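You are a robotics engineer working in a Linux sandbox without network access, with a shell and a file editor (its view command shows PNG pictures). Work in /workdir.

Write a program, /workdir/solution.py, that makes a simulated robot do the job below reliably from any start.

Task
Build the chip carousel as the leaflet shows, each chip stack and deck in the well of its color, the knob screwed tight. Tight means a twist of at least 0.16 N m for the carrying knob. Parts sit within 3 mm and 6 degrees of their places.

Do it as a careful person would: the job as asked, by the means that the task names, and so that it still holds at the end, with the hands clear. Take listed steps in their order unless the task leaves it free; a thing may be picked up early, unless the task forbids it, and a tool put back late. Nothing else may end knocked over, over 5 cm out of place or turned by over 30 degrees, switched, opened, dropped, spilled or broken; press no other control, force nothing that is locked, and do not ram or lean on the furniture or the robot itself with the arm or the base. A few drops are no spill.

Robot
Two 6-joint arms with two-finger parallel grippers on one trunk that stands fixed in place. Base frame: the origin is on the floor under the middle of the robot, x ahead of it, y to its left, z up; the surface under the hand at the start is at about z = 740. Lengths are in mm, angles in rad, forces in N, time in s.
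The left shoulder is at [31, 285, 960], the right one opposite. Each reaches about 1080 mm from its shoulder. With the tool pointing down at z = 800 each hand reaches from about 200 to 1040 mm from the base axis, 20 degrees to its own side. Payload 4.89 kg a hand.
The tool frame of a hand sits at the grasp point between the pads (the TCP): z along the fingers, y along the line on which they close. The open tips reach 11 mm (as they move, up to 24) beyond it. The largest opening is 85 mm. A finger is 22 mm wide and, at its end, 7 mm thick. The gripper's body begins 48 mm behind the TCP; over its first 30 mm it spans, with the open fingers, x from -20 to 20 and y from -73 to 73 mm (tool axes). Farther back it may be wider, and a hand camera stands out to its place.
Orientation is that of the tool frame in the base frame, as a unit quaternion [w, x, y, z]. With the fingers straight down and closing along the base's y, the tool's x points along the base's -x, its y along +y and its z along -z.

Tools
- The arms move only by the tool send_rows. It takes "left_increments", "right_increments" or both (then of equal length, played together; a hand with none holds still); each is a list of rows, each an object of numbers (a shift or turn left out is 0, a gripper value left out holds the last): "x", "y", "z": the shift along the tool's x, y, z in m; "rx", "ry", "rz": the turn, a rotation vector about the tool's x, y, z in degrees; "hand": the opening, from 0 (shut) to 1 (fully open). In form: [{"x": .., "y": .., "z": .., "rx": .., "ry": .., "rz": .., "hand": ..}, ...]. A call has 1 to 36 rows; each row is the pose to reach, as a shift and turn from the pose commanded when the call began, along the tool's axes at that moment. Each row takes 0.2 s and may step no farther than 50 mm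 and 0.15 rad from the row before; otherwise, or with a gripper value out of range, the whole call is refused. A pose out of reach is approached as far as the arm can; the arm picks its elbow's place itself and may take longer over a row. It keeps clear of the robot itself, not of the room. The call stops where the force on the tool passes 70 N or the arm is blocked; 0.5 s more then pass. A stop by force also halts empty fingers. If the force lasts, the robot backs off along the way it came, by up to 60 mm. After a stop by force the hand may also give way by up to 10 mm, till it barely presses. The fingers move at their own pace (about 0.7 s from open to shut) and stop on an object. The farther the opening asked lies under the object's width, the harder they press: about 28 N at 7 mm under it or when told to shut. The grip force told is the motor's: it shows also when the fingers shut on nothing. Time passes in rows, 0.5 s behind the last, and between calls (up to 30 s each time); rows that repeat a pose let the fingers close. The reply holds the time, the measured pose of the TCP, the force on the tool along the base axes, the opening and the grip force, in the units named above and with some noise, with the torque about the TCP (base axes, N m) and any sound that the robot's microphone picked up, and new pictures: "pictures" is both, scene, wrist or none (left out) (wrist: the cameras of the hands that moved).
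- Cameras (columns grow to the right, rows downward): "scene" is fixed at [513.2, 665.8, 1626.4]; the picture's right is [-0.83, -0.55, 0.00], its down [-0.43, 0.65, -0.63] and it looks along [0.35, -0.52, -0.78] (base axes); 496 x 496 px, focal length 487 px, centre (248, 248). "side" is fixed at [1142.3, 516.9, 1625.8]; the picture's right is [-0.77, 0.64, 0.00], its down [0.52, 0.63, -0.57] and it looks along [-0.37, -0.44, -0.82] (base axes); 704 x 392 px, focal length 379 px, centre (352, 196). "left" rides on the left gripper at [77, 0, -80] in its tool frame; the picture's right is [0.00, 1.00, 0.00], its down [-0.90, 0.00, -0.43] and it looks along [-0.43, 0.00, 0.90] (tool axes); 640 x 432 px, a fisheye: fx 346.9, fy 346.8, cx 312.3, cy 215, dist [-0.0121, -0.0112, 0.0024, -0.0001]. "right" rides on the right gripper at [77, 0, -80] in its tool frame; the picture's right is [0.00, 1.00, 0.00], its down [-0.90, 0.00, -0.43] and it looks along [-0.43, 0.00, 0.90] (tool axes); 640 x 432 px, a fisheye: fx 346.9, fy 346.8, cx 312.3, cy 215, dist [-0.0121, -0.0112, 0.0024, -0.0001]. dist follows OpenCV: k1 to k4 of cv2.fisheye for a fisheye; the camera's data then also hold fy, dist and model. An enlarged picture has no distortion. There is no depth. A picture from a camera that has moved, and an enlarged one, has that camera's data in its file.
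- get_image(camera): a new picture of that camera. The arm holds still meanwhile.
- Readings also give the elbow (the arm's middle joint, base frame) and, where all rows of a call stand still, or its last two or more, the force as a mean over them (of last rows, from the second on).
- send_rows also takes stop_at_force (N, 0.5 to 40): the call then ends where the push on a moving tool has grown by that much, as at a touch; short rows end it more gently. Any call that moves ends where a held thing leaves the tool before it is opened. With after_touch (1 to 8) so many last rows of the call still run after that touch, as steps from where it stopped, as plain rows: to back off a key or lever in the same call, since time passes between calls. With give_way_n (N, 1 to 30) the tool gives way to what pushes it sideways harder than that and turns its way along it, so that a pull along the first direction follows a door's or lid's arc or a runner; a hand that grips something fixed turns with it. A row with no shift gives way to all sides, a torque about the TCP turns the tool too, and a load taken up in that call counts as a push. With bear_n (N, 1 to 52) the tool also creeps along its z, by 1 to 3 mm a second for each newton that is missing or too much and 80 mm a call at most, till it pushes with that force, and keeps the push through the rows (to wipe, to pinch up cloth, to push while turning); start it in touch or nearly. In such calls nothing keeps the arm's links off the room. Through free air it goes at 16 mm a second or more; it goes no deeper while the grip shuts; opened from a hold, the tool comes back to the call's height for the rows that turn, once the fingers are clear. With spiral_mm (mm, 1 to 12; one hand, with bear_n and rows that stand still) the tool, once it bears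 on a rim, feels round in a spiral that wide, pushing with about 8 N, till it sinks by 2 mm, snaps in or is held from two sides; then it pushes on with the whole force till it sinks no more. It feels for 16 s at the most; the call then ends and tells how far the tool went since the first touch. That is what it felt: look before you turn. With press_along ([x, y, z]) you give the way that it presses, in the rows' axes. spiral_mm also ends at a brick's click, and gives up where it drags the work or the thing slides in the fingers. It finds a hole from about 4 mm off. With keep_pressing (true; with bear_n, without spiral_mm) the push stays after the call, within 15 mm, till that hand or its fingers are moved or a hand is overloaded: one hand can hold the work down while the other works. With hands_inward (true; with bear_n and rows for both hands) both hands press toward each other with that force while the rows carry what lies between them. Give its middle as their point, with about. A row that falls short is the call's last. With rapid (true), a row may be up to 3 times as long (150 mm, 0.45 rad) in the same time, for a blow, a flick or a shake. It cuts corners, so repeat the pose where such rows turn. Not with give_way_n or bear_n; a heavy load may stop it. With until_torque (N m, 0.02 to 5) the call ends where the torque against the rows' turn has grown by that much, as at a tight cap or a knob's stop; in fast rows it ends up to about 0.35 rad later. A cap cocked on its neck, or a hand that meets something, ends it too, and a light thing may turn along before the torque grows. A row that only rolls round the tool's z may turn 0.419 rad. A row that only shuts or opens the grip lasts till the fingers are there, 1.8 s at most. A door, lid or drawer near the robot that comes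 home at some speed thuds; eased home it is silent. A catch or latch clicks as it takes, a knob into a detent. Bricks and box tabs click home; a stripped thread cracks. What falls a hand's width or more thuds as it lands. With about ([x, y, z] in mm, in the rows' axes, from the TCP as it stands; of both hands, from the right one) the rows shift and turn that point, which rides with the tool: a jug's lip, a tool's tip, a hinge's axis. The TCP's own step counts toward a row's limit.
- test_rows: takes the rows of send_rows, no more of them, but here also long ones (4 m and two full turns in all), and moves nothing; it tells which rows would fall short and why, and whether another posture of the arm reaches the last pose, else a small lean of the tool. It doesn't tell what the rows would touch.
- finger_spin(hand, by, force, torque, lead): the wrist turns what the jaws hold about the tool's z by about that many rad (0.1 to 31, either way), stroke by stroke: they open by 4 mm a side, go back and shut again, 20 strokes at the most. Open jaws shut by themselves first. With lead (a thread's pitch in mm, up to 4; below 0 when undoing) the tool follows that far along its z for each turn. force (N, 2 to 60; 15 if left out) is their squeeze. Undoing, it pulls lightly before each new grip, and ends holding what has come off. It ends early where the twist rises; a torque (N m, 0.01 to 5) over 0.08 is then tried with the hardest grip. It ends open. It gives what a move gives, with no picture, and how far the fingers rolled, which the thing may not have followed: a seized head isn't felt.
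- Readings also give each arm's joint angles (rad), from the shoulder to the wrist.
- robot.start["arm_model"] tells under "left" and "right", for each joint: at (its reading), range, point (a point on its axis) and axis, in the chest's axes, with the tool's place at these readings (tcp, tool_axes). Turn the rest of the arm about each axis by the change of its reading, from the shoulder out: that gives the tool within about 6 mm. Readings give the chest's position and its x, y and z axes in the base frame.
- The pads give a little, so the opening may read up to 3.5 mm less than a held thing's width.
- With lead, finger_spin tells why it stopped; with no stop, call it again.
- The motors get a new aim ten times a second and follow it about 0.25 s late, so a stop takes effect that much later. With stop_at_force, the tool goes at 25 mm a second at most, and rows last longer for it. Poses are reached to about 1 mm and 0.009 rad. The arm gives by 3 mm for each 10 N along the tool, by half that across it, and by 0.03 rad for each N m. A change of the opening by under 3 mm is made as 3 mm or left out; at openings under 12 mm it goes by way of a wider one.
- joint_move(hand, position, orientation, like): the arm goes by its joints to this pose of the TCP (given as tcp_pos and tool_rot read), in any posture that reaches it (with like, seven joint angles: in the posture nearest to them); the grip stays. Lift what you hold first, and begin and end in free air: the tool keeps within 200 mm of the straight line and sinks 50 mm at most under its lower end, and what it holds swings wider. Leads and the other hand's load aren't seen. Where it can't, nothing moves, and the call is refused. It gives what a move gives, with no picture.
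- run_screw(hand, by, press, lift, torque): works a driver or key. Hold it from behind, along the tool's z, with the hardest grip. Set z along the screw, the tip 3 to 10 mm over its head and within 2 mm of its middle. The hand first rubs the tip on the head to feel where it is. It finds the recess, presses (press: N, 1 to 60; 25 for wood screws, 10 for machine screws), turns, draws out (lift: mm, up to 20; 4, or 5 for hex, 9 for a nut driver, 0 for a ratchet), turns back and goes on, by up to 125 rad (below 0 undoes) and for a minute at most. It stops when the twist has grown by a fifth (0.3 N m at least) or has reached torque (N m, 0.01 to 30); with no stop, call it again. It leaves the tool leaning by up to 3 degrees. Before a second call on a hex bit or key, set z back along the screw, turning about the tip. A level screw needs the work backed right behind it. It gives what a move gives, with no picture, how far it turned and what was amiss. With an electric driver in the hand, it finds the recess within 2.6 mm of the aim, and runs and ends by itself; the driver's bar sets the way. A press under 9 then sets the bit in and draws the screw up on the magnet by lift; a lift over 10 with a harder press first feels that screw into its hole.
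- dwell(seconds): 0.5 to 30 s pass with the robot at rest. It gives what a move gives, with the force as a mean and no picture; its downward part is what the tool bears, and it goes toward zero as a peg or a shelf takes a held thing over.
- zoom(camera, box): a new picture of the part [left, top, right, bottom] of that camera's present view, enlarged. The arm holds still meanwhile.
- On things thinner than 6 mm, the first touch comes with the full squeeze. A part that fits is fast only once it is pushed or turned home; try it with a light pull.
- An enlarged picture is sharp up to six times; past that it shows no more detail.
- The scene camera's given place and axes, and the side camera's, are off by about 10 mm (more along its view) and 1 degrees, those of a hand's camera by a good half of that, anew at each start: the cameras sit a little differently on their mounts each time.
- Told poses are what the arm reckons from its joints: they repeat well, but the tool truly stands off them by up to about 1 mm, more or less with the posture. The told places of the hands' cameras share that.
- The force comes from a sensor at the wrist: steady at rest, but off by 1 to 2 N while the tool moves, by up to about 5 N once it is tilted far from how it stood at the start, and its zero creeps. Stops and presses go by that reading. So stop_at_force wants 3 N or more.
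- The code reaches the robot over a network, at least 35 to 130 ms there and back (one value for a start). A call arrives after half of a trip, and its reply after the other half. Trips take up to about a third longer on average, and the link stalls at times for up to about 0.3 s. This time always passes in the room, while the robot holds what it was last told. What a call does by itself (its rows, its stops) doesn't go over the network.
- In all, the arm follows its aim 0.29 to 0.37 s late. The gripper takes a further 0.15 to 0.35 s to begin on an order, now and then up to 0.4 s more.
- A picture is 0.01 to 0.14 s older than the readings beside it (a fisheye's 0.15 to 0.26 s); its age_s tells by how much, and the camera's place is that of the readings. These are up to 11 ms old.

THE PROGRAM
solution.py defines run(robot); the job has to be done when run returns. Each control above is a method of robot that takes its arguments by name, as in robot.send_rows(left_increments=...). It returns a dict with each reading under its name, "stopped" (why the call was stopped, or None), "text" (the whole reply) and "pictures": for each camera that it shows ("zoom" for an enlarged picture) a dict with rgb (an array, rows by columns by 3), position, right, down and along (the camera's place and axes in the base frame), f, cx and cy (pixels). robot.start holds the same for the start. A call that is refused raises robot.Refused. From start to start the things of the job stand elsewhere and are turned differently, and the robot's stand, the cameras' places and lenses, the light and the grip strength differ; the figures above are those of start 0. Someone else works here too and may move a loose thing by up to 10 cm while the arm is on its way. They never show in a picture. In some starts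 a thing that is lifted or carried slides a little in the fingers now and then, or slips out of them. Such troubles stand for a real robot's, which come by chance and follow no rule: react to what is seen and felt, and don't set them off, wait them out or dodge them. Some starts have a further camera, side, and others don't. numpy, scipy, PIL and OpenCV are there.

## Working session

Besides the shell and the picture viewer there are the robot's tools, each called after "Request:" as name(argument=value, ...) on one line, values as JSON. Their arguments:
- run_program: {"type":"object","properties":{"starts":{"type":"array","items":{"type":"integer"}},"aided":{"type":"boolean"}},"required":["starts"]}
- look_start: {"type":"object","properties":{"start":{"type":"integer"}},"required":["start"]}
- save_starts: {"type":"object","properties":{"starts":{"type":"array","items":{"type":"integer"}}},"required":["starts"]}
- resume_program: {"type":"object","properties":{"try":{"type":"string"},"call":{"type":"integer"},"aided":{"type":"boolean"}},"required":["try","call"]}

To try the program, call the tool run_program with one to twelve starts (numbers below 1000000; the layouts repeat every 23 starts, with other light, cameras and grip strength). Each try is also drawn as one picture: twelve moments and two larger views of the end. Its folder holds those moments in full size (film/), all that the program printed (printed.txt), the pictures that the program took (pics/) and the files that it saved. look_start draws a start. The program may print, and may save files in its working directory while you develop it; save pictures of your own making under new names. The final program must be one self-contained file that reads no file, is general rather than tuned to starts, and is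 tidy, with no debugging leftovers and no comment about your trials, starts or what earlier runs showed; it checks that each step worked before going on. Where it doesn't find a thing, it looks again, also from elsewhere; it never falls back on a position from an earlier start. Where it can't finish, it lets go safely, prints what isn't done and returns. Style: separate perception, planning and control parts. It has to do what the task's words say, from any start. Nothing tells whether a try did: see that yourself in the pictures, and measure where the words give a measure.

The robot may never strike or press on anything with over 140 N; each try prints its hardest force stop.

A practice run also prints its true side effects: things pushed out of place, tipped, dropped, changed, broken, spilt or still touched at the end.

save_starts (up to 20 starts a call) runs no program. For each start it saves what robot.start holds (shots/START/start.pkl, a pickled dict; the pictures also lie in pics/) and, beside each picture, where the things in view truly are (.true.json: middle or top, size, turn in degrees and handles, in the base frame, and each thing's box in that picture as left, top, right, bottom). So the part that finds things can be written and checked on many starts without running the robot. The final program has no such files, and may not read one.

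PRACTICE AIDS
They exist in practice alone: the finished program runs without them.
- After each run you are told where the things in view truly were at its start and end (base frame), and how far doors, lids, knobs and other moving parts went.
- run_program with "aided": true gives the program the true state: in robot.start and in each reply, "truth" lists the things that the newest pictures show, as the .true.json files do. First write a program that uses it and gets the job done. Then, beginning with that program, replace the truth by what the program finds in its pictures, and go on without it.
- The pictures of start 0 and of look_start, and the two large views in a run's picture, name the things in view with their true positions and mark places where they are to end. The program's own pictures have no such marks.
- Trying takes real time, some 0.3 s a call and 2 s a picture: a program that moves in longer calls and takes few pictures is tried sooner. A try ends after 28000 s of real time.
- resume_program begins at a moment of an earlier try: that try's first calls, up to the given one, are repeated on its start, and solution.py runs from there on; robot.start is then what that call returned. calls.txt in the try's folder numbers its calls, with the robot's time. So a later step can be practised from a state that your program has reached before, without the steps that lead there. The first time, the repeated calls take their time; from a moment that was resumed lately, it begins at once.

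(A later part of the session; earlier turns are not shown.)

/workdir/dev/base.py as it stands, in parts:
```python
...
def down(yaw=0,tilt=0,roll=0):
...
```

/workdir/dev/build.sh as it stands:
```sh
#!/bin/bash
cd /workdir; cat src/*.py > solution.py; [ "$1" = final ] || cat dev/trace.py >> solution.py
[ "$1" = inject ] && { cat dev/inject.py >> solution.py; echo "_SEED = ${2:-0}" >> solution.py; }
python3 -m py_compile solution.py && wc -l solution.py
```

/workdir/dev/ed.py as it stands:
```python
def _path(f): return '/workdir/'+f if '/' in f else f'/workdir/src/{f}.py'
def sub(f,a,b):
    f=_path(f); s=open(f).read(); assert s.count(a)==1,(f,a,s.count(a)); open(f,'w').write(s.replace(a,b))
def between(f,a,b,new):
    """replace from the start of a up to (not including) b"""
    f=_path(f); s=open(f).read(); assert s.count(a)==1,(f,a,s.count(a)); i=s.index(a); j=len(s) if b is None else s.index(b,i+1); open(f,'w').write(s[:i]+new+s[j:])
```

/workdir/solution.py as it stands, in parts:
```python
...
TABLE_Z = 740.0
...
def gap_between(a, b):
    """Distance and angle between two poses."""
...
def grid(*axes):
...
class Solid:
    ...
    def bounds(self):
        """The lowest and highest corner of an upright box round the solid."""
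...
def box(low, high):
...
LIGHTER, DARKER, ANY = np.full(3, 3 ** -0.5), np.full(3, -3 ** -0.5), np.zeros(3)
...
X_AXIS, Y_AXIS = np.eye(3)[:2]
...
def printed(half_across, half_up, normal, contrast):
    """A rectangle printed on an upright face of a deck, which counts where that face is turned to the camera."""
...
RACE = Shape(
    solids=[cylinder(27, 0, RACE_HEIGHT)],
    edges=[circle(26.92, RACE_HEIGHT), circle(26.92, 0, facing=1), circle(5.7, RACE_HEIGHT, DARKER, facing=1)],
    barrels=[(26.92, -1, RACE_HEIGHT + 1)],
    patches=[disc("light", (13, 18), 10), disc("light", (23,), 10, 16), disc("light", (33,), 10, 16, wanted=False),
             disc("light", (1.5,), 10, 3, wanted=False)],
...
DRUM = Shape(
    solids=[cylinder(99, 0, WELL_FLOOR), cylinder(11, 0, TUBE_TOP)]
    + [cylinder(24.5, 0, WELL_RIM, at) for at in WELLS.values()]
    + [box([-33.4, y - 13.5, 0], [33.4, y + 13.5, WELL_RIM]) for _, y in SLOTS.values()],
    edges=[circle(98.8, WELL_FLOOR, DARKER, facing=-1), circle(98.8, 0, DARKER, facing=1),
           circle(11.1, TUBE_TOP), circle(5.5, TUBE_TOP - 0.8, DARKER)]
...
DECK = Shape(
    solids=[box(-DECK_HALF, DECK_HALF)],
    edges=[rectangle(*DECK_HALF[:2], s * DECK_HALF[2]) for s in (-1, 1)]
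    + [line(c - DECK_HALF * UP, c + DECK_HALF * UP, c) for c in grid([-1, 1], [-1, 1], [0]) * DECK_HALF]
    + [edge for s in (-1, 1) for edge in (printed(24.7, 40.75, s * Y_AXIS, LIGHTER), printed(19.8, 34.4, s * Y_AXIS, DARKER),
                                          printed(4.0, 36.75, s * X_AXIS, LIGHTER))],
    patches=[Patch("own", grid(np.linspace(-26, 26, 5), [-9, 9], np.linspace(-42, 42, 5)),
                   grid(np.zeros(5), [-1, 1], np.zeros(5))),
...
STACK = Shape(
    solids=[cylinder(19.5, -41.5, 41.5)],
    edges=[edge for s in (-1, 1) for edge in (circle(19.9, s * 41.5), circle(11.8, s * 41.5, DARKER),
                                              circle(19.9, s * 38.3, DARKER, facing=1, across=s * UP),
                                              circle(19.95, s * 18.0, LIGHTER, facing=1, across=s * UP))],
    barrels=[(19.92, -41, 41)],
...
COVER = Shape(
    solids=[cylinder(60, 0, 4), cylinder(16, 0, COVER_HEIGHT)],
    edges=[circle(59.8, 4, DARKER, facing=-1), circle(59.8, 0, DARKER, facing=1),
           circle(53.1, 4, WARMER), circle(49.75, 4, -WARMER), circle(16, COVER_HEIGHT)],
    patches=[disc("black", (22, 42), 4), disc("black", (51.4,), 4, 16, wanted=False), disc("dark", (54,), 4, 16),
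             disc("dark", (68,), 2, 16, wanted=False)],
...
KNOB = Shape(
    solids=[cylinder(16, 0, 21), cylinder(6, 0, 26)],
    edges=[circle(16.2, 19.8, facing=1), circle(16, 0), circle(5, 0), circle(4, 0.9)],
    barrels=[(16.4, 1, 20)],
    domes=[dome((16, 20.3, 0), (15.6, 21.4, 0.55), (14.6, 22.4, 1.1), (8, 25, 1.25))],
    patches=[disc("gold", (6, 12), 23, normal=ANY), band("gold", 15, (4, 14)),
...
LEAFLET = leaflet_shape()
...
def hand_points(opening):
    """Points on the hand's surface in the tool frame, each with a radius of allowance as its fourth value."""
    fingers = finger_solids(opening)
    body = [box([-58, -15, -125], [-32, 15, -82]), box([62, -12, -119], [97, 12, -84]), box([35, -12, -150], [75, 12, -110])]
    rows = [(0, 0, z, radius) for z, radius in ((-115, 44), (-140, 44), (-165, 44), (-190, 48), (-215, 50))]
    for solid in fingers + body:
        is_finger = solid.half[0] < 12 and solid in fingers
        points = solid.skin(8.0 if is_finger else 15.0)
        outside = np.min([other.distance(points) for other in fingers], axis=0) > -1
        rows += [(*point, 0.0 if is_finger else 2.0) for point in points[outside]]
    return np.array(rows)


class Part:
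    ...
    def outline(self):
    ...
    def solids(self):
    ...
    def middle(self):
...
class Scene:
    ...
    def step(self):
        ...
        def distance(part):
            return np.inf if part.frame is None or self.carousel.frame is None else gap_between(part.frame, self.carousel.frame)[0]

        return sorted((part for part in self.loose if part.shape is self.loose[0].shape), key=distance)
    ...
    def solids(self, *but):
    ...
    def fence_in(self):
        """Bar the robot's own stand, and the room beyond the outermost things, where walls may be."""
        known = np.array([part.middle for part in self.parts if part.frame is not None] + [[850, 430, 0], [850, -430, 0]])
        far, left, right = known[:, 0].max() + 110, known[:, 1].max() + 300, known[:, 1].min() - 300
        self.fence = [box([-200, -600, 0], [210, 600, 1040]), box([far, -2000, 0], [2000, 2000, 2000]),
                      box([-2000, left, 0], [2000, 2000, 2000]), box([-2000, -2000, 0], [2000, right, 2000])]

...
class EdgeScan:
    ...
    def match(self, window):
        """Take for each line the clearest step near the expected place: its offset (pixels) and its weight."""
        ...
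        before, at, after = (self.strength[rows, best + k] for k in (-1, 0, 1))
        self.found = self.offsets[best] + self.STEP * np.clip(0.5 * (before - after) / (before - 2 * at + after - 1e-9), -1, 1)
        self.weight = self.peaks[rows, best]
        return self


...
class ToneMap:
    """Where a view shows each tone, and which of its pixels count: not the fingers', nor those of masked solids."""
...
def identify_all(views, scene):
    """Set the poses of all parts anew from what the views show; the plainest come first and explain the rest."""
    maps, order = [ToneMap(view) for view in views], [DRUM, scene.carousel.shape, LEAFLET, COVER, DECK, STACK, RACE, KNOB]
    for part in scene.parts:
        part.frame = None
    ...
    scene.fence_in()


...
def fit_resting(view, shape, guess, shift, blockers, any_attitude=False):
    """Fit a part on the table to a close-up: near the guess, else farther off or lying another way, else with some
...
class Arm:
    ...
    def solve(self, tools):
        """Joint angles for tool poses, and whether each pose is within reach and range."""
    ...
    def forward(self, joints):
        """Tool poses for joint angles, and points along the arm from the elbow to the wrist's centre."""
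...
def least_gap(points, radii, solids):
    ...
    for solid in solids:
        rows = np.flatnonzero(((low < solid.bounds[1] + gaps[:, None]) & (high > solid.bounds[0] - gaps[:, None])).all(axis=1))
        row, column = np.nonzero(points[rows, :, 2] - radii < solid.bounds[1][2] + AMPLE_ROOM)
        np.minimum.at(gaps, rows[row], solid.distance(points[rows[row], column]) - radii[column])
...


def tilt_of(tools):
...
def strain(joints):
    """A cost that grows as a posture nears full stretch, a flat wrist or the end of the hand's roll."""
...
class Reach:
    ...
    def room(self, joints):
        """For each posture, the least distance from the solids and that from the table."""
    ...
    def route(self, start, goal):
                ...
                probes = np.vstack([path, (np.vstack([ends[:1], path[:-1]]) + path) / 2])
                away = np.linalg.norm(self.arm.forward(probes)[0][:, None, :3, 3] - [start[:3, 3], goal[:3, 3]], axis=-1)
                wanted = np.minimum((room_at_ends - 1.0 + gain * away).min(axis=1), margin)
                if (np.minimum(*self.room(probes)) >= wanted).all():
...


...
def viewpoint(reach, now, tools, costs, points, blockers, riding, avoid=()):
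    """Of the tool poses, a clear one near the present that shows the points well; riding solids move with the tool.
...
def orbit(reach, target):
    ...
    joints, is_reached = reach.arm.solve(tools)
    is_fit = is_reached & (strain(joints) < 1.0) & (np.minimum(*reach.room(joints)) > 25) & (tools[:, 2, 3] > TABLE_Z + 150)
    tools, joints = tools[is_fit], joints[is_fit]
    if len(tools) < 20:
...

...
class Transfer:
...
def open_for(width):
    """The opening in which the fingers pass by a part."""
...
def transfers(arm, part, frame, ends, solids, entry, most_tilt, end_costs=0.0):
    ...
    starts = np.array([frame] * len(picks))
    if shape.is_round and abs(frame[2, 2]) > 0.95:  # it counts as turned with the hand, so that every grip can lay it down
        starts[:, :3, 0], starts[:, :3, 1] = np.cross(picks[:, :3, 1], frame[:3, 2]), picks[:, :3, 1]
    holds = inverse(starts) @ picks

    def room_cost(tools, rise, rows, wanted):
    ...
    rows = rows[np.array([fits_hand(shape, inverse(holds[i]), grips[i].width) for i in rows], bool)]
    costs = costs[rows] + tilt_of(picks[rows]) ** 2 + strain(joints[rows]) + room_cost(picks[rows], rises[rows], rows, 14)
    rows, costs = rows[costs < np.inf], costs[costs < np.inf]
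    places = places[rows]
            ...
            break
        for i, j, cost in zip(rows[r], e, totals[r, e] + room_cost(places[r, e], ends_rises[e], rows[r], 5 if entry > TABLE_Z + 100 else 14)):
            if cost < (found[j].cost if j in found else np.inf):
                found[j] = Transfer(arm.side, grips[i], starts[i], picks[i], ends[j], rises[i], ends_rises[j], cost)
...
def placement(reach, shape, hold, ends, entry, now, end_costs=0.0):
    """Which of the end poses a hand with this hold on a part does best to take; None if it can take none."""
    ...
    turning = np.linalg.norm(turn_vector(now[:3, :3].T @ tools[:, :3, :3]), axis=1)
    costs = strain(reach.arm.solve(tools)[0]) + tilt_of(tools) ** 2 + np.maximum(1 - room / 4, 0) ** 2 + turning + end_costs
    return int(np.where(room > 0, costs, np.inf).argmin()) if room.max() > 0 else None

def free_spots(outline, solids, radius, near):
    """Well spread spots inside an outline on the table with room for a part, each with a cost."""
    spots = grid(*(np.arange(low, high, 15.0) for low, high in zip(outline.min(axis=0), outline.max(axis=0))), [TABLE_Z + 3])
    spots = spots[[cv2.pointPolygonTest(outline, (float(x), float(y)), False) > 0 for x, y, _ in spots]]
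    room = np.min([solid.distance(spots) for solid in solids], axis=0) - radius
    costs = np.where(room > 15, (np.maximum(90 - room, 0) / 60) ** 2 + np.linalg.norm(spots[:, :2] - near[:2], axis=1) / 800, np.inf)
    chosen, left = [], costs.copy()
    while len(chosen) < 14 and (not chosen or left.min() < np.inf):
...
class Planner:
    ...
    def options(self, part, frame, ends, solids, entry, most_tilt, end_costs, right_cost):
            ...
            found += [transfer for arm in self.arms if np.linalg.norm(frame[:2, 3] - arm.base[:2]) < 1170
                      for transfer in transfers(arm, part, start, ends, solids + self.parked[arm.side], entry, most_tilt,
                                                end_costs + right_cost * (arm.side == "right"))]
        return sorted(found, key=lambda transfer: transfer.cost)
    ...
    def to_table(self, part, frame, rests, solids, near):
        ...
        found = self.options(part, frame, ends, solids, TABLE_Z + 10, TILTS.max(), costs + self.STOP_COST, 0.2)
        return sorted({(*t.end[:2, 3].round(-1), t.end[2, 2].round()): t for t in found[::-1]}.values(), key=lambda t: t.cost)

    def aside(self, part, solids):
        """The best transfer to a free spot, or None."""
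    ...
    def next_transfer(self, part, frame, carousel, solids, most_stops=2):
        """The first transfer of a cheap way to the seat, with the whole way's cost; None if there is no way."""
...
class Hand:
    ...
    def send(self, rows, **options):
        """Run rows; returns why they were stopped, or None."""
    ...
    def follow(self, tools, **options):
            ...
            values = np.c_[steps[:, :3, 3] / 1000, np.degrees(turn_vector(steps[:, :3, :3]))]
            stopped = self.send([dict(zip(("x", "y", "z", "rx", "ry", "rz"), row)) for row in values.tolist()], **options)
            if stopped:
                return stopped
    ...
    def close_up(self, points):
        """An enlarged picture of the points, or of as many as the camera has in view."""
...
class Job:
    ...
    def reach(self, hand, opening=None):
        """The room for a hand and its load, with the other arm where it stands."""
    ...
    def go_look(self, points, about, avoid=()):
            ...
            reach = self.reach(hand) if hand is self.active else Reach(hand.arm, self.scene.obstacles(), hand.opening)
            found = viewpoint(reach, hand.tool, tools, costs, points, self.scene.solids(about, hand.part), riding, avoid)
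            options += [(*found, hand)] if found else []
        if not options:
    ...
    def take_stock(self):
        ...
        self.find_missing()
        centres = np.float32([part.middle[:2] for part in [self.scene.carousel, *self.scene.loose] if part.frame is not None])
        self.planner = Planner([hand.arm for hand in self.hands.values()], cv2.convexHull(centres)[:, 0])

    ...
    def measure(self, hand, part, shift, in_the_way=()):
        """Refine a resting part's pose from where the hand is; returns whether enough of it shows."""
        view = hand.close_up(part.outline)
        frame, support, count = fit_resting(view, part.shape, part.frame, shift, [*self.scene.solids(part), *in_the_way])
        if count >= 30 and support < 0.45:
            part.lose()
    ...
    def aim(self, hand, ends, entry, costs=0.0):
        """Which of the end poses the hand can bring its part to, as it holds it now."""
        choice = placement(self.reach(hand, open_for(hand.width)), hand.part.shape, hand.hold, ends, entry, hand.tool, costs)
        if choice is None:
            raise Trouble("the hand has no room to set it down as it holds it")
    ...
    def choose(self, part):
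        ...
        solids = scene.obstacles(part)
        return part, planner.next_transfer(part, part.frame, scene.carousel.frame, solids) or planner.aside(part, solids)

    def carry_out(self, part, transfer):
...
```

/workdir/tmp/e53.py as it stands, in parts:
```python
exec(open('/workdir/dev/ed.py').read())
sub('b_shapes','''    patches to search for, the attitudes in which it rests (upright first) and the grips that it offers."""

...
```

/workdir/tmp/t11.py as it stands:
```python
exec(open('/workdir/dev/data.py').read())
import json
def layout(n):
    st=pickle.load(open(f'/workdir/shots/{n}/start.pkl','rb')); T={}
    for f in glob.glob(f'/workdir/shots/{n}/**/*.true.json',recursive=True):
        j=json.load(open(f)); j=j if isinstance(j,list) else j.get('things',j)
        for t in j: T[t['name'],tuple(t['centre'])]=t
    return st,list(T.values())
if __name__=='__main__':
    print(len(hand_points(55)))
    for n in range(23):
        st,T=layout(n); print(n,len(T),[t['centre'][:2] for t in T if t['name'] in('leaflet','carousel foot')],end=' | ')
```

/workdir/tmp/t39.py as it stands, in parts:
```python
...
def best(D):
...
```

```bash
cd /workdir; cp -r src tmp/src_before54; cat > tmp/e54.py <<'EOF'
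exec(open('/workdir/dev/ed.py').read())
sub('b_shapes','''(printed(24.7, 40.75, s * Y_AXIS, LIGHTER), printed(19.8, 34.4, s * Y_AXIS, DARKER),
''','''(printed(24.7, 40.75, s * Y_AXIS, LIGHTER),
                                          printed(19.8, 34.4, s * Y_AXIS, DARKER),
''')
sub('b_shapes','''box([62, -12, -119], [97, 12, -84]), box([35''','''box([62, -12, -119], [97, 12, -84]),
            box([35''')
sub('b_shapes','''            return np.inf if part.frame is None or self.carousel.frame is None else gap_between(part.frame, self.carousel.frame)[0]
''','''            is_known = part.frame is not None and self.carousel.frame is not None
            return gap_between(part.frame, self.carousel.frame)[0] if is_known else np.inf
''')
sub('b_shapes','''        known = np.array([part.middle for part in self.parts if part.frame is not None] + [[850, 430, 0], [850, -430, 0]])
''','''        surveyed = [[850, 430, 0], [850, -430, 0]]
        known = np.array([part.middle for part in self.parts if part.frame is not None] + surveyed)
''')
sub('c1_fit','''        self.found = self.offsets[best] + self.STEP * np.clip(0.5 * (before - after) / (before - 2 * at + after - 1e-9), -1, 1)
''','''        summit = 0.5 * (before - after) / (before - 2 * at + after - 1e-9)
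        self.found = self.offsets[best] + self.STEP * np.clip(summit, -1, 1)
''')
sub('c2_find','''    maps, order = [ToneMap(view) for view in views], [DRUM, scene.carousel.shape, LEAFLET, COVER, DECK, STACK, RACE, KNOB]
''','''    maps = [ToneMap(view) for view in views]
    order = [DRUM, scene.carousel.shape, LEAFLET, COVER, DECK, STACK, RACE, KNOB]
''')
sub('d2_plan','''        rows = np.flatnonzero(((low < solid.bounds[1] + gaps[:, None]) & (high > solid.bounds[0] - gaps[:, None])).all(axis=1))
''','''        is_near = (low < solid.bounds[1] + gaps[:, None]) & (high > solid.bounds[0] - gaps[:, None])
        rows = np.flatnonzero(is_near.all(axis=1))
''')
sub('d2_plan','''                away = np.linalg.norm(self.arm.forward(probes)[0][:, None, :3, 3] - [start[:3, 3], goal[:3, 3]], axis=-1)
''','''                places = self.arm.forward(probes)[0][:, None, :3, 3]
                away = np.linalg.norm(places - [start[:3, 3], goal[:3, 3]], axis=-1)
''')
sub('d2_plan','''    is_fit = is_reached & (strain(joints) < 1.0) & (np.minimum(*reach.room(joints)) > 25) & (tools[:, 2, 3] > TABLE_Z + 150)
''','''    is_clear = (np.minimum(*reach.room(joints)) > 25) & (tools[:, 2, 3] > TABLE_Z + 150)
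    is_fit = is_reached & is_clear & (strain(joints) < 1.0)
''')
sub('d2_plan','''    if shape.is_round and abs(frame[2, 2]) > 0.95:  # it counts as turned with the hand, so that every grip can lay it down
''','''    if shape.is_round and abs(frame[2, 2]) > 0.95:
        # The part counts as turned with the hand, so that every grip can lay it down.
''')
sub('d2_plan','''    costs = costs[rows] + tilt_of(picks[rows]) ** 2 + strain(joints[rows]) + room_cost(picks[rows], rises[rows], rows, 14)
''','''    costs = (costs + tilt_of(picks) ** 2 + strain(joints))[rows] + room_cost(picks[rows], rises[rows], rows, 14)
''')
sub('d2_plan','''        for i, j, cost in zip(rows[r], e, totals[r, e] + room_cost(places[r, e], ends_rises[e], rows[r], 5 if entry > TABLE_Z + 100 else 14)):
''','''        crowding = room_cost(places[r, e], ends_rises[e], rows[r], 5 if entry > TABLE_Z + 100 else 14)
        for i, j, cost in zip(rows[r], e, totals[r, e] + crowding):
''')
sub('d2_plan','''    costs = strain(reach.arm.solve(tools)[0]) + tilt_of(tools) ** 2 + np.maximum(1 - room / 4, 0) ** 2 + turning + end_costs
''','''    crowding = np.maximum(1 - room / 4, 0) ** 2
    costs = strain(reach.arm.solve(tools)[0]) + tilt_of(tools) ** 2 + crowding + turning + end_costs
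''')
sub('d2_plan','''    spots = grid(*(np.arange(low, high, 15.0) for low, high in zip(outline.min(axis=0), outline.max(axis=0))), [TABLE_Z + 3])
''','''    xs, ys = (np.arange(low, high, 15.0) for low, high in zip(outline.min(axis=0), outline.max(axis=0)))
    spots = grid(xs, ys, [TABLE_Z + 3])
''')
sub('d2_plan','''    costs = np.where(room > 15, (np.maximum(90 - room, 0) / 60) ** 2 + np.linalg.norm(spots[:, :2] - near[:2], axis=1) / 800, np.inf)
''','''    away = np.linalg.norm(spots[:, :2] - near[:2], axis=1)
    costs = np.where(room > 15, (np.maximum(90 - room, 0) / 60) ** 2 + away / 800, np.inf)
''')
sub('d2_plan','''solids + self.parked[arm.side], entry, most_tilt,
                                                end_costs''','''solids + self.parked[arm.side], entry,
                                                most_tilt, end_costs''')
sub('d2_plan','''        return sorted({(*t.end[:2, 3].round(-1), t.end[2, 2].round()): t for t in found[::-1]}.values(), key=lambda t: t.cost)
''','''        best = {(*transfer.end[:2, 3].round(-1), transfer.end[2, 2].round()): transfer for transfer in found[::-1]}
        return sorted(best.values(), key=lambda transfer: transfer.cost)
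''')
sub('e_control','''            stopped = self.send([dict(zip(("x", "y", "z", "rx", "ry", "rz"), row)) for row in values.tolist()], **options)
''','''            rows = [dict(zip(("x", "y", "z", "rx", "ry", "rz"), row)) for row in values.tolist()]
            stopped = self.send(rows, **options)
''')
sub('f_job','''            found = viewpoint(reach, hand.tool, tools, costs, points, self.scene.solids(about, hand.part), riding, avoid)
''','''            blockers = self.scene.solids(about, hand.part)
            found = viewpoint(reach, hand.tool, tools, costs, points, blockers, riding, avoid)
''')
sub('f_job','''        centres = np.float32([part.middle[:2] for part in [self.scene.carousel, *self.scene.loose] if part.frame is not None])
''','''        known = [part for part in [self.scene.carousel, *self.scene.loose] if part.frame is not None]
        centres = np.float32([part.middle[:2] for part in known])
''')
sub('f_job','''        view = hand.close_up(part.outline)
        frame, support, count = fit_resting(view, part.shape, part.frame, shift, [*self.scene.solids(part), *in_the_way])
''','''        view, blockers = hand.close_up(part.outline), [*self.scene.solids(part), *in_the_way]
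        frame, support, count = fit_resting(view, part.shape, part.frame, shift, blockers)
''')
sub('f_job','''        choice = placement(self.reach(hand, open_for(hand.width)), hand.part.shape, hand.hold, ends, entry, hand.tool, costs)
''','''        reach = self.reach(hand, open_for(hand.width))
        choice = placement(reach, hand.part.shape, hand.hold, ends, entry, hand.tool, costs)
''')
sub('f_job','''        return part, planner.next_transfer(part, part.frame, scene.carousel.frame, solids) or planner.aside(part, solids)
''','''        transfer = planner.next_transfer(part, part.frame, scene.carousel.frame, solids)
        return part, transfer or planner.aside(part, solids)
''')
EOF
python3 tmp/e54.py; dev/build.sh final; grep -cE '^.{121,}$' solution.py; timeout 400 python3 tmp/t36.py 3 17 2>&1 | tail -8 | cut -c1-250; cp solution.py tmp/final_v1.py; md5sum solution.py
```

```text
1997 solution.py
0
3 17s/5  lpark30 sv444 orb10 rpark30 sv443 orb10 ra:L40/40 dr:L0/0 de:L0/0 de:L0/0 st:L38/60>L0/0 st:R30/60>L0/0 st:L45/45>L0/0 st:R10/10>L45/45>L0/0 st:L40/50>L0/0 st:R40/50>L0/0 co:L0/0 kn:L0/0
17 14s/3  lpark30 sv444 orb10 rpark30 sv443 orb10 ra:L40/40 dr:L0/0 de:L0/0 de:R50/50>L0/0 st:L0/0>L45/45>L0/0 st:L40/50>L0/0 st:L40/50>L0/0 st:R30/60>L0/0 st:R50/40>L10/10 st:L45/45>L0/0 co:L10/10 kn:R10/10>L0/0
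4e161fbdf0d03bc28ab26ac6738253bf  solution.py
```

Request:
run_program(starts=[200,201,202,203,204,205,206,207,208,209,210,211])

```text
start 200: the program ran to its end; ended at 1113 s after 510 calls; force stops 0; side effects: none; picture: runs/023_start200/film.png
truly, at the start (base frame, mm): carousel foot middle [633.0, 247.0, 818.0], turned 13.0 degrees; ball race middle [571.0, 43.0, 745.0], turned -96.0 degrees; chip stack middle [671.0, -52.0, 760.0], turned -30.0 degrees; chip stack middle [595.0, -208.0, 760.0], turned -95.0 degrees; chip stack middle [450.0, 19.0, 760.0], turned -13.0 degrees; chip stack middle [869.0, 223.0, 760.0], turned 116.0 degrees; chip stack middle [786.0, -66.0, 760.0], turned 129.0 degrees; chip stack middle [685.0, 79.0, 760.0], turned -143.0 degrees; card deck middle [842.0, 88.0, 785.0], turned -127.0 degrees; card deck middle [543.0, -70.0, 785.0], turned -129.0 degrees; chip drum middle [707.0, 523.0, 790.0], turned -6.0 degrees; deck cover middle [860.0, 335.0, 748.0], turned -90.0 degrees; carrying knob middle [775.0, 73.0, 753.0], turned 71.0 degrees; leaflet middle [1044.0, 236.0, 873.0], turned -93.0 degrees
truly, at the end (base frame, mm): carousel foot middle [631.0, 247.0, 818.0], turned 13.0 degrees; ball race middle [632.0, 247.0, 763.0], turned -64.0 degrees; chip stack middle [696.0, 210.0, 815.0], turned 165.0 degrees; chip stack middle [696.0, 283.0, 815.0], turned -119.0 degrees; chip stack middle [632.0, 322.0, 815.0], turned -120.0 degrees; chip stack middle [568.0, 283.0, 815.0], turned 175.0 degrees; chip stack middle [569.0, 210.0, 815.0], turned -166.0 degrees; chip stack middle [632.0, 173.0, 815.0], turned -60.0 degrees; card deck middle [618.0, 222.0, 819.0], turned -30.0 degrees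; card deck middle [647.0, 272.0, 819.0], turned -30.0 degrees; chip drum middle [632.0, 247.0, 818.0], turned -30.0 degrees; deck cover middle [631.0, 246.0, 876.0], turned -89.0 degrees; carrying knob middle [631.0, 247.0, 898.0], turned 94.0 degrees
The carousel is built and its knob is tight.

start 201: the program ran to its end; ended at 1313 s after 585 calls; force stops 0; side effects: none; picture: runs/023_start201/film.png
truly, at the start (base frame, mm): carousel foot middle [805.0, 250.0, 818.0], turned -90.0 degrees; ball race middle [707.0, 440.0, 745.0], turned 61.0 degrees; chip stack middle [875.0, 101.0, 760.0], turned -46.0 degrees; chip stack middle [985.0, 55.0, 760.0], turned -42.0 degrees; chip stack middle [734.0, 91.0, 760.0], turned 28.0 degrees; chip stack middle [790.0, 1.0, 760.0], turned -130.0 degrees; chip stack middle [697.0, -72.0, 760.0], turned -73.0 degrees; chip stack middle [611.0, 196.0, 760.0], turned 4.0 degrees; card deck middle [1062.0, -70.0, 785.0], turned 178.0 degrees; card deck middle [608.0, 37.0, 785.0], turned 107.0 degrees; chip drum middle [837.0, 617.0, 790.0], turned 176.0 degrees; deck cover middle [971.0, 380.0, 748.0], turned -86.0 degrees; carrying knob middle [876.0, -168.0, 753.0], turned -174.0 degrees
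truly, at the end (base frame, mm): carousel foot middle [805.0, 250.0, 818.0], turned -90.0 degrees; ball race middle [805.0, 251.0, 763.0], turned 46.0 degrees; chip stack middle [742.0, 289.0, 815.0], turned 4.0 degrees; chip stack middle [740.0, 215.0, 815.0], turned -76.0 degrees; chip stack middle [803.0, 177.0, 815.0], turned -32.0 degrees; chip stack middle [868.0, 211.0, 815.0], turned -167.0 degrees; chip stack middle [870.0, 286.0, 815.0], turned -137.0 degrees; chip stack middle [807.0, 325.0, 815.0], turned -121.0 degrees; card deck middle [820.0, 276.0, 819.0], turned -32.0 degrees; card deck middle [790.0, 226.0, 819.0], turned 148.0 degrees; chip drum middle [805.0, 251.0, 818.0], turned 148.0 degrees; deck cover middle [805.0, 250.0, 876.0], turned -92.0 degrees; carrying knob middle [805.0, 250.0, 898.0], turned -153.0 degrees
The carousel is built and its knob is tight.

start 202: the program ran to its end; ended at 1154 s after 547 calls; force stops 0; side effects: none; picture: runs/023_start202/film.png
truly, at the start (base frame, mm): carousel foot middle [749.0, 203.0, 818.0], turned -89.0 degrees; ball race middle [589.0, 276.0, 745.0], turned 153.0 degrees; chip stack middle [747.0, 50.0, 760.0], turned -33.0 degrees; chip stack middle [956.0, -12.0, 760.0], turned 41.0 degrees; chip stack middle [931.0, -137.0, 760.0], turned 12.0 degrees; chip stack middle [970.0, 119.0, 760.0], turned -34.0 degrees; chip stack middle [698.0, -187.0, 760.0], turned 18.0 degrees; chip stack middle [882.0, 188.0, 760.0], turned 138.0 degrees; card deck middle [548.0, -43.0, 785.0], turned -26.0 degrees; card deck middle [867.0, 8.0, 785.0], turned -103.0 degrees; chip drum middle [694.0, 462.0, 790.0], turned 95.0 degrees; deck cover middle [926.0, 347.0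, 748.0], turned -78.0 degrees; carrying knob middle [893.0, 93.0, 753.0], turned -176.0 degrees
truly, at the end (base frame, mm): carousel foot middle [749.0, 203.0, 818.0], turned -89.0 degrees; ball race middle [749.0, 203.0, 763.0], turned 153.0 degrees; chip stack middle [767.0, 275.0, 815.0], turned -119.0 degrees; chip stack middle [697.0, 255.0, 815.0], turned -59.0 degrees; chip stack middle [679.0, 184.0, 815.0], turned -156.0 degrees; chip stack middle [732.0, 133.0, 815.0], turned -104.0 degrees; chip stack middle [803.0, 153.0, 815.0], turned -149.0 degrees; chip stack middle [821.0, 224.0, 815.0], turned -4.0 degrees; card deck middle [778.0, 197.0, 819.0], turned 76.0 degrees; card deck middle [722.0, 211.0, 819.0], turned -105.0 degrees; chip drum middle [749.0, 204.0, 818.0], turned 76.0 degrees; deck cover middle [749.0, 204.0, 876.0], turned -92.0 degrees; carrying knob middle [749.0, 203.0, 898.0], turned 172.0 degrees
red deck: it slipped out of the fingers
The carousel is built and its knob is tight.

start 203: the program ran to its end; ended at 1135 s after 530 calls; force stops 0; side effects: none; picture: runs/023_start203/film.png
truly, at the start (base frame, mm): carousel foot middle [737.0, 259.0, 818.0], turned -93.0 degrees; ball race middle [587.0, 249.0, 745.0], turned -151.0 degrees; chip stack middle [723.0, 13.0, 760.0], turned 6.0 degrees; chip stack middle [662.0, -135.0, 760.0], turned 124.0 degrees; chip stack middle [906.0, 285.0, 760.0], turned 83.0 degrees; chip stack middle [564.0, 41.0, 760.0], turned 62.0 degrees; chip stack middle [814.0, -14.0, 760.0], turned -136.0 degrees; chip stack middle [937.0, -36.0, 760.0], turned -119.0 degrees; card deck middle [885.0, -131.0, 785.0], turned -134.0 degrees; card deck middle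 [930.0, 205.0, 785.0], turned 81.0 degrees; chip drum middle [699.0, 510.0, 790.0], turned -82.0 degrees; deck cover middle [919.0, 410.0, 748.0], turned -79.0 degrees; carrying knob middle [872.0, 88.0, 753.0], turned -65.0 degrees
truly, at the end (base frame, mm): carousel foot middle [737.0, 259.0, 818.0], turned -93.0 degrees; ball race middle [738.0, 259.0, 763.0], turned -151.0 degrees; chip stack middle [726.0, 186.0, 815.0], turned -114.0 degrees; chip stack middle [795.0, 212.0, 815.0], turned 171.0 degrees; chip stack middle [808.0, 286.0, 815.0], turned 12.0 degrees; chip stack middle [749.0, 332.0, 815.0], turned 66.0 degrees; chip stack middle [680.0, 306.0, 815.0], turned -144.0 degrees; chip stack middle [669.0, 233.0, 815.0], turned -54.0 degrees; card deck middle [710.0, 263.0, 819.0], turned -99.0 degrees; card deck middle [767.0, 254.0, 819.0], turned 81.0 degrees; chip drum middle [738.0, 259.0, 818.0], turned -99.0 degrees; deck cover middle [738.0, 259.0, 876.0], turned -99.0 degrees; carrying knob middle [737.0, 259.0, 898.0], turned -51.0 degrees
The carousel is built and its knob is tight.

start 204: the program ran to its end; ended at 1215 s after 576 calls; force stops 0; side effects: none; picture: runs/023_start204/film.png
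truly, at the start (base frame, mm): carousel foot middle [805.0, 200.0, 818.0], turned -90.0 degrees; ball race middle [641.0, 299.0, 745.0], turned -81.0 degrees; chip stack middle [615.0, 188.0, 760.0], turned -133.0 degrees; chip stack middle [958.0, 59.0, 760.0], turned -133.0 degrees; chip stack middle [712.0, -3.0, 760.0], turned 43.0 degrees; chip stack middle [848.0, -5.0, 760.0], turned 126.0 degrees; chip stack middle [732.0, -190.0, 760.0], turned 119.0 degrees; chip stack middle [911.0, 342.0, 760.0], turned -31.0 degrees; card deck middle [898.0, -120.0, 785.0], turned 32.0 degrees; card deck middle [857.0, 70.0, 785.0], turned 16.0 degrees; chip drum middle [711.0, 512.0, 790.0], turned 138.0 degrees; deck cover middle [966.0, 481.0, 748.0], turned 171.0 degrees; carrying knob middle [949.0, 170.0, 753.0], turned -55.0 degrees
truly, at the end (base frame, mm): carousel foot middle [805.0, 200.0, 818.0], turned -90.0 degrees; ball race middle [806.0, 200.0, 763.0], turned -111.0 degrees; chip stack middle [768.0, 264.0, 815.0], turned -44.0 degrees; chip stack middle [732.0, 199.0, 815.0], turned -8.0 degrees; chip stack middle [770.0, 136.0, 815.0], turned 31.0 degrees; chip stack middle [844.0, 137.0, 815.0], turned -45.0 degrees; chip stack middle [880.0, 201.0, 815.0], turned -149.0 degrees; chip stack middle [842.0, 265.0, 815.0], turned -148.0 degrees; card deck middle [831.0, 215.0, 819.0], turned 121.0 degrees; card deck middle [781.0, 186.0, 819.0], turned 121.0 degrees; chip drum middle [806.0, 200.0, 818.0], turned 121.0 degrees; deck cover middle [805.0, 200.0, 876.0], turned 157.0 degrees; carrying knob middle [805.0, 200.0, 898.0], turned 7.0 degrees
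The carousel is built and its knob is tight.

start 205: the program ran to its end; ended at 1220 s after 557 calls; force stops 0; side effects: none; picture: runs/023_start205/film.png
truly, at the start (base frame, mm): carousel foot middle [755.0, 100.0, 818.0], turned -90.0 degrees; ball race middle [596.0, 267.0, 745.0], turned 71.0 degrees; chip stack middle [767.0, -179.0, 760.0], turned -54.0 degrees; chip stack middle [592.0, 122.0, 760.0], turned -117.0 degrees; chip stack middle [938.0, -93.0, 760.0], turned -152.0 degrees; chip stack middle [642.0, -241.0, 760.0], turned -143.0 degrees; chip stack middle [559.0, 33.0, 760.0], turned 86.0 degrees; chip stack middle [772.0, -73.0, 760.0], turned -64.0 degrees; card deck middle [867.0, -141.0, 785.0], turned -147.0 degrees; card deck middle [597.0, -38.0, 785.0], turned 154.0 degrees; chip drum middle [672.0, 458.0, 790.0], turned -57.0 degrees; deck cover middle [896.0, 260.0, 748.0], turned -85.0 degrees; carrying knob middle [899.0, 46.0, 753.0], turned -30.0 degrees
truly, at the end (base frame, mm): carousel foot middle [755.0, 100.0, 818.0], turned -90.0 degrees; ball race middle [755.0, 100.0, 763.0], turned 71.0 degrees; chip stack middle [757.0, 26.0, 815.0], turned -120.0 degrees; chip stack middle [821.0, 64.0, 815.0], turned 165.0 degrees; chip stack middle [820.0, 138.0, 815.0], turned -144.0 degrees; chip stack middle [755.0, 174.0, 815.0], turned -29.0 degrees; chip stack middle [692.0, 137.0, 815.0], turned 166.0 degrees; chip stack middle [692.0, 63.0, 815.0], turned 171.0 degrees; card deck middle [727.0, 101.0, 819.0], turned -90.0 degrees; card deck middle [785.0, 101.0, 819.0], turned -90.0 degrees; chip drum middle [756.0, 100.0, 818.0], turned -90.0 degrees; deck cover middle [755.0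, 100.0, 876.0], turned -105.0 degrees; carrying knob middle [755.0, 100.0, 898.0], turned -145.0 degrees
black stack: the hand has no room to set it down as it holds it
The carousel is built and its knob is tight.

start 206: the program ran to its end; ended at 1280 s after 552 calls; force stops 0; side effects: none; picture: runs/023_start206/film.png
truly, at the start (base frame, mm): carousel foot middle [630.0, 77.0, 818.0], turned -89.0 degrees; ball race middle [666.0, 275.0, 745.0], turned -108.0 degrees; chip stack middle [786.0, -132.0, 760.0], turned 36.0 degrees; chip stack middle [771.0, -258.0, 760.0], turned -1.0 degrees; chip stack middle [673.0, -85.0, 760.0], turned 40.0 degrees; chip stack middle [485.0, -228.0, 760.0], turned -70.0 degrees; chip stack middle [909.0, -207.0, 760.0], turned -102.0 degrees; chip stack middle [878.0, -5.0, 760.0], turned 20.0 degrees; card deck middle [683.0, -183.0, 785.0], turned 127.0 degrees; card deck middle [473.0, -67.0, 785.0], turned 45.0 degrees; chip drum middle [693.0, 460.0, 790.0], turned 98.0 degrees; deck cover middle [841.0, 206.0, 748.0], turned 26.0 degrees; carrying knob middle [702.0, 202.0, 753.0], turned -79.0 degrees
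truly, at the end (base frame, mm): carousel foot middle [630.0, 77.0, 818.0], turned -89.0 degrees; ball race middle [631.0, 77.0, 763.0], turned -123.0 degrees; chip stack middle [668.0, 141.0, 815.0], turned -90.0 degrees; chip stack middle [594.0, 141.0, 815.0], turned -165.0 degrees; chip stack middle [558.0, 77.0, 815.0], turned -150.0 degrees; chip stack middle [594.0, 14.0, 815.0], turned -135.0 degrees; chip stack middle [668.0, 13.0, 815.0], turned -23.0 degrees; chip stack middle [705.0, 77.0, 815.0], turned -150.0 degrees; card deck middle [657.0, 63.0, 819.0], turned 60.0 degrees; card deck middle [607.0, 92.0, 819.0], turned 60.0 degrees; chip drum middle [631.0, 77.0, 818.0], turned 60.0 degrees; deck cover middle [630.0, 77.0, 876.0], turned 12.0 degrees; carrying knob middle [630.0, 77.0, 898.0], turned -171.0 degrees
The carousel is built and its knob is tight.

start 207: the program ran to its end; ended at 1229 s after 576 calls; force stops 0; side effects: none; picture: runs/023_start207/film.png
truly, at the start (base frame, mm): carousel foot middle [805.0, 100.0, 818.0], turned -90.0 degrees; ball race middle [591.0, 155.0, 745.0], turned 1.0 degrees; chip stack middle [602.0, -98.0, 760.0], turned 26.0 degrees; chip stack middle [633.0, 2.0, 760.0], turned 173.0 degrees; chip stack middle [726.0, -221.0, 760.0], turned -70.0 degrees; chip stack middle [668.0, 127.0, 760.0], turned -154.0 degrees; chip stack middle [749.0, -97.0, 760.0], turned 146.0 degrees; chip stack middle [930.0, -158.0, 760.0], turned -159.0 degrees; card deck middle [912.0, -56.0, 785.0], turned 61.0 degrees; card deck middle [932.0, -282.0, 785.0], turned -145.0 degrees; chip drum middle [709.0, 412.0, 790.0], turned 149.0 degrees; deck cover middle [936.0, 280.0, 748.0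], turned -77.0 degrees; carrying knob middle [954.0, 123.0, 753.0], turned -128.0 degrees
truly, at the end (base frame, mm): carousel foot middle [805.0, 100.0, 818.0], turned -90.0 degrees; ball race middle [806.0, 100.0, 763.0], turned -15.0 degrees; chip stack middle [768.0, 163.0, 815.0], turned 136.0 degrees; chip stack middle [731.0, 99.0, 815.0], turned -16.0 degrees; chip stack middle [768.0, 36.0, 815.0], turned -105.0 degrees; chip stack middle [842.0, 36.0, 815.0], turned -40.0 degrees; chip stack middle [878.0, 99.0, 815.0], turned 165.0 degrees; chip stack middle [842.0, 163.0, 815.0], turned -66.0 degrees; card deck middle [830.0, 114.0, 819.0], turned 120.0 degrees; card deck middle [780.0, 85.0, 819.0], turned -60.0 degrees; chip drum middle [805.0, 100.0, 818.0], turned 120.0 degrees; deck cover middle [805.0, 100.0, 876.0], turned -93.0 degrees; carrying knob middle [805.0, 100.0, 898.0], turned -62.0 degrees
The carousel is built and its knob is tight.

start 208: the program ran to its end; ended at 1163 s after 509 calls; force stops 0; side effects: none; picture: runs/023_start208/film.png
truly, at the start (base frame, mm): carousel foot middle [705.0, 50.0, 818.0], turned -90.0 degrees; ball race middle [587.0, 228.0, 745.0], turned 169.0 degrees; chip stack middle [512.0, 30.0, 760.0], turned -14.0 degrees; chip stack middle [866.0, 51.0, 760.0], turned 169.0 degrees; chip stack middle [840.0, -277.0, 760.0], turned 117.0 degrees; chip stack middle [870.0, -117.0, 760.0], turned 44.0 degrees; chip stack middle [650.0, -184.0, 760.0], turned -9.0 degrees; chip stack middle [531.0, -215.0, 760.0], turned -127.0 degrees; card deck middle [580.0, -108.0, 785.0], turned -3.0 degrees; card deck middle [681.0, -273.0, 785.0], turned 52.0 degrees; chip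 drum middle [665.0, 436.0, 790.0], turned 35.0 degrees; deck cover middle [838.0, 218.0, 748.0], turned -94.0 degrees; carrying knob middle [671.0, 193.0, 753.0], turned 170.0 degrees
truly, at the end (base frame, mm): carousel foot middle [705.0, 50.0, 818.0], turned -90.0 degrees; ball race middle [705.0, 50.0, 763.0], turned 154.0 degrees; chip stack middle [779.0, 49.0, 815.0], turned 165.0 degrees; chip stack middle [743.0, 113.0, 815.0], turned -151.0 degrees; chip stack middle [669.0, 114.0, 815.0], turned -151.0 degrees; chip stack middle [632.0, 51.0, 815.0], turned -151.0 degrees; chip stack middle [667.0, -13.0, 815.0], turned 74.0 degrees; chip stack middle [742.0, -14.0, 815.0], turned -166.0 degrees; card deck middle [704.0, 20.0, 819.0], turned 0.0 degrees; card deck middle [705.0, 78.0, 819.0], turned 0.0 degrees; chip drum middle [705.0, 50.0, 818.0], turned -1.0 degrees; deck cover middle [704.0, 50.0, 876.0], turned -108.0 degrees; carrying knob middle [705.0, 50.0, 898.0], turned 117.0 degrees
The carousel is built and its knob is tight.

start 209: the program ran to its end; ended at 1253 s after 583 calls; force stops 0; side effects: none; picture: runs/023_start209/film.png
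truly, at the start (base frame, mm): carousel foot middle [505.0, -47.0, 818.0], turned -39.0 degrees; ball race middle [477.0, 166.0, 745.0], turned -151.0 degrees; chip stack middle [689.0, -71.0, 760.0], turned 29.0 degrees; chip stack middle [424.0, -256.0, 760.0], turned -50.0 degrees; chip stack middle [771.0, -9.0, 760.0], turned -173.0 degrees; chip stack middle [573.0, -354.0, 760.0], turned -48.0 degrees; chip stack middle [702.0, -217.0, 760.0], turned 22.0 degrees; chip stack middle [797.0, -110.0, 760.0], turned 70.0 degrees; card deck middle [519.0, -231.0, 785.0], turned -88.0 degrees; card deck middle [883.0, -265.0, 785.0], turned 120.0 degrees; chip drum middle [537.0, 450.0, 790.0], turned -32.0 degrees; deck cover middle [771.0, 176.0, 748.0], turned -82.0 degrees; carrying knob middle [555.0, 259.0, 753.0], turned -124.0 degrees; leaflet middle [957.0, 55.0, 873.0], turned -90.0 degrees
truly, at the end (base frame, mm): carousel foot middle [505.0, -47.0, 818.0], turned -39.0 degrees; ball race middle [505.0, -48.0, 763.0], turned 174.0 degrees; chip stack middle [524.0, -119.0, 815.0], turned -27.0 degrees; chip stack middle [577.0, -68.0, 815.0], turned -165.0 degrees; chip stack middle [559.0, 4.0, 815.0], turned -118.0 degrees; chip stack middle [488.0, 24.0, 815.0], turned -15.0 degrees; chip stack middle [435.0, -28.0, 815.0], turned -31.0 degrees; chip stack middle [454.0, -99.0, 815.0], turned 30.0 degrees; card deck middle [478.0, -55.0, 819.0], turned -75.0 degrees; card deck middle [534.0, -41.0, 819.0], turned 105.0 degrees; chip drum middle [506.0, -47.0, 818.0], turned -75.0 degrees; deck cover middle [506.0, -48.0, 876.0], turned -125.0 degrees; carrying knob middle [505.0, -47.0, 898.0], turned -154.0 degrees
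ball race: the ball race isn't where it was
ball race: it slipped out of the fingers
cover: it slipped out of the fingers
The carousel is built and its knob is tight.

start 210: the program ran to its end; ended at 1202 s after 557 calls; force stops 0; side effects: none; picture: runs/023_start210/film.png
truly, at the start (base frame, mm): carousel foot middle [738.0, 206.0, 818.0], turned -89.0 degrees; ball race middle [727.0, 364.0, 745.0], turned -94.0 degrees; chip stack middle [556.0, 3.0, 760.0], turned 44.0 degrees; chip stack middle [914.0, 10.0, 760.0], turned 82.0 degrees; chip stack middle [822.0, -174.0, 760.0], turned -150.0 degrees; chip stack middle [652.0, -172.0, 760.0], turned -50.0 degrees; chip stack middle [915.0, 181.0, 760.0], turned -53.0 degrees; chip stack middle [918.0, -82.0, 760.0], turned -101.0 degrees; card deck middle [782.0, 46.0, 785.0], turned -83.0 degrees; card deck middle [564.0, 249.0, 785.0], turned 170.0 degrees; chip drum middle [720.0, 567.0, 790.0], turned -77.0 degrees; deck cover middle [923.0, 364.0, 748.0], turned -170.0 degrees; carrying knob middle [895.0, 83.0, 753.0], turned 108.0 degrees
truly, at the end (base frame, mm): carousel foot middle [738.0, 206.0, 818.0], turned -89.0 degrees; ball race middle [738.0, 207.0, 763.0], turned -92.0 degrees; chip stack middle [702.0, 141.0, 815.0], turned 46.0 degrees; chip stack middle [776.0, 142.0, 815.0], turned -4.0 degrees; chip stack middle [813.0, 207.0, 815.0], turned -149.0 degrees; chip stack middle [775.0, 270.0, 815.0], turned -134.0 degrees; chip stack middle [700.0, 269.0, 815.0], turned 175.0 degrees; chip stack middle [664.0, 205.0, 815.0], turned 10.0 degrees; card deck middle [713.0, 220.0, 819.0], turned -119.0 degrees; card deck middle [764.0, 192.0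, 819.0], turned 60.0 degrees; chip drum middle [738.0, 206.0, 818.0], turned -119.0 degrees; deck cover middle [738.0, 206.0, 876.0], turned -174.0 degrees; carrying knob middle [738.0, 206.0, 898.0], turned 132.0 degrees
The carousel is built and its knob is tight.

start 211: the program ran to its end; ended at 1084 s after 506 calls; force stops 0; side effects: none; picture: runs/023_start211/film.png
truly, at the start (base frame, mm): carousel foot middle [755.0, 200.0, 818.0], turned -90.0 degrees; ball race middle [910.0, 170.0, 745.0], turned -90.0 degrees; chip stack middle [595.0, -115.0, 760.0], turned -104.0 degrees; chip stack middle [582.0, 218.0, 760.0], turned -43.0 degrees; chip stack middle [921.0, 73.0, 760.0], turned 29.0 degrees; chip stack middle [803.0, 45.0, 760.0], turned 77.0 degrees; chip stack middle [532.0, 31.0, 760.0], turned -135.0 degrees; chip stack middle [729.0, -73.0, 760.0], turned 133.0 degrees; card deck middle [692.0, 74.0, 785.0], turned 23.0 degrees; card deck middle [883.0, -39.0, 785.0], turned -97.0 degrees; chip drum middle [695.0, 425.0, 790.0], turned 79.0 degrees; deck cover middle [888.0, 358.0, 748.0], turned -93.0 degrees; carrying knob middle [693.0, -167.0, 753.0], turned 122.0 degrees
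truly, at the end (base frame, mm): carousel foot middle [755.0, 200.0, 818.0], turned -90.0 degrees; ball race middle [755.0, 200.0, 763.0], turned -30.0 degrees; chip stack middle [793.0, 264.0, 815.0], turned -135.0 degrees; chip stack middle [719.0, 264.0, 815.0], turned -30.0 degrees; chip stack middle [682.0, 200.0, 815.0], turned -174.0 degrees; chip stack middle [719.0, 136.0, 815.0], turned -114.0 degrees; chip stack middle [793.0, 135.0, 815.0], turned 149.0 degrees; chip stack middle [829.0, 200.0, 815.0], turned 179.0 degrees; card deck middle [781.0, 185.0, 819.0], turned 60.0 degrees; card deck middle [731.0, 214.0, 819.0], turned -120.0 degrees; chip drum middle [756.0, 200.0, 818.0], turned 60.0 degrees; deck cover middle [755.0, 200.0, 876.0], turned -91.0 degrees; carrying knob middle [755.0, 200.0, 898.0], turned 150.0 degrees
The carousel is built and its knob is tight.
```

```bash
cd /workdir; md5sum solution.py tmp/final_v1.py; ls runs/023_start209 runs/023_start209/film; tail -4 runs/023_start209/calls.txt; grep -c finger_spin runs/023_start2*/calls.txt | tr '\n' ' '
```

```text
4e161fbdf0d03bc28ab26ac6738253bf  solution.py
4e161fbdf0d03bc28ab26ac6738253bf  tmp/final_v1.py
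runs/023_start209:
calls.txt
film
film.png
pics
printed.txt
solution.py

runs/023_start209/film:
00_0s.png
01_47s.png
02_93s.png
03_133s.png
04_192s.png
05_270s.png
06_389s.png
07_538s.png
08_754s.png
09_887s.png
10_1047s.png
11_1253s.png
580 1245.4 s send_rows
581 1245.5 s zoom
582 1248.0 s send_rows
583 1253.3 s send_rows
runs/023_start200/calls.txt:3 runs/023_start201/calls.txt:3 runs/023_start202/calls.txt:3 runs/023_start203/calls.txt:3 runs/023_start204/calls.txt:3 runs/023_start205/calls.txt:3 runs/023_start206/calls.txt:3 runs/023_start207/calls.txt:3 runs/023_start208/calls.txt:3 runs/023_start209/calls.txt:3 runs/023_start210/calls.txt:3 runs/023_start211/calls.txt:3 
```

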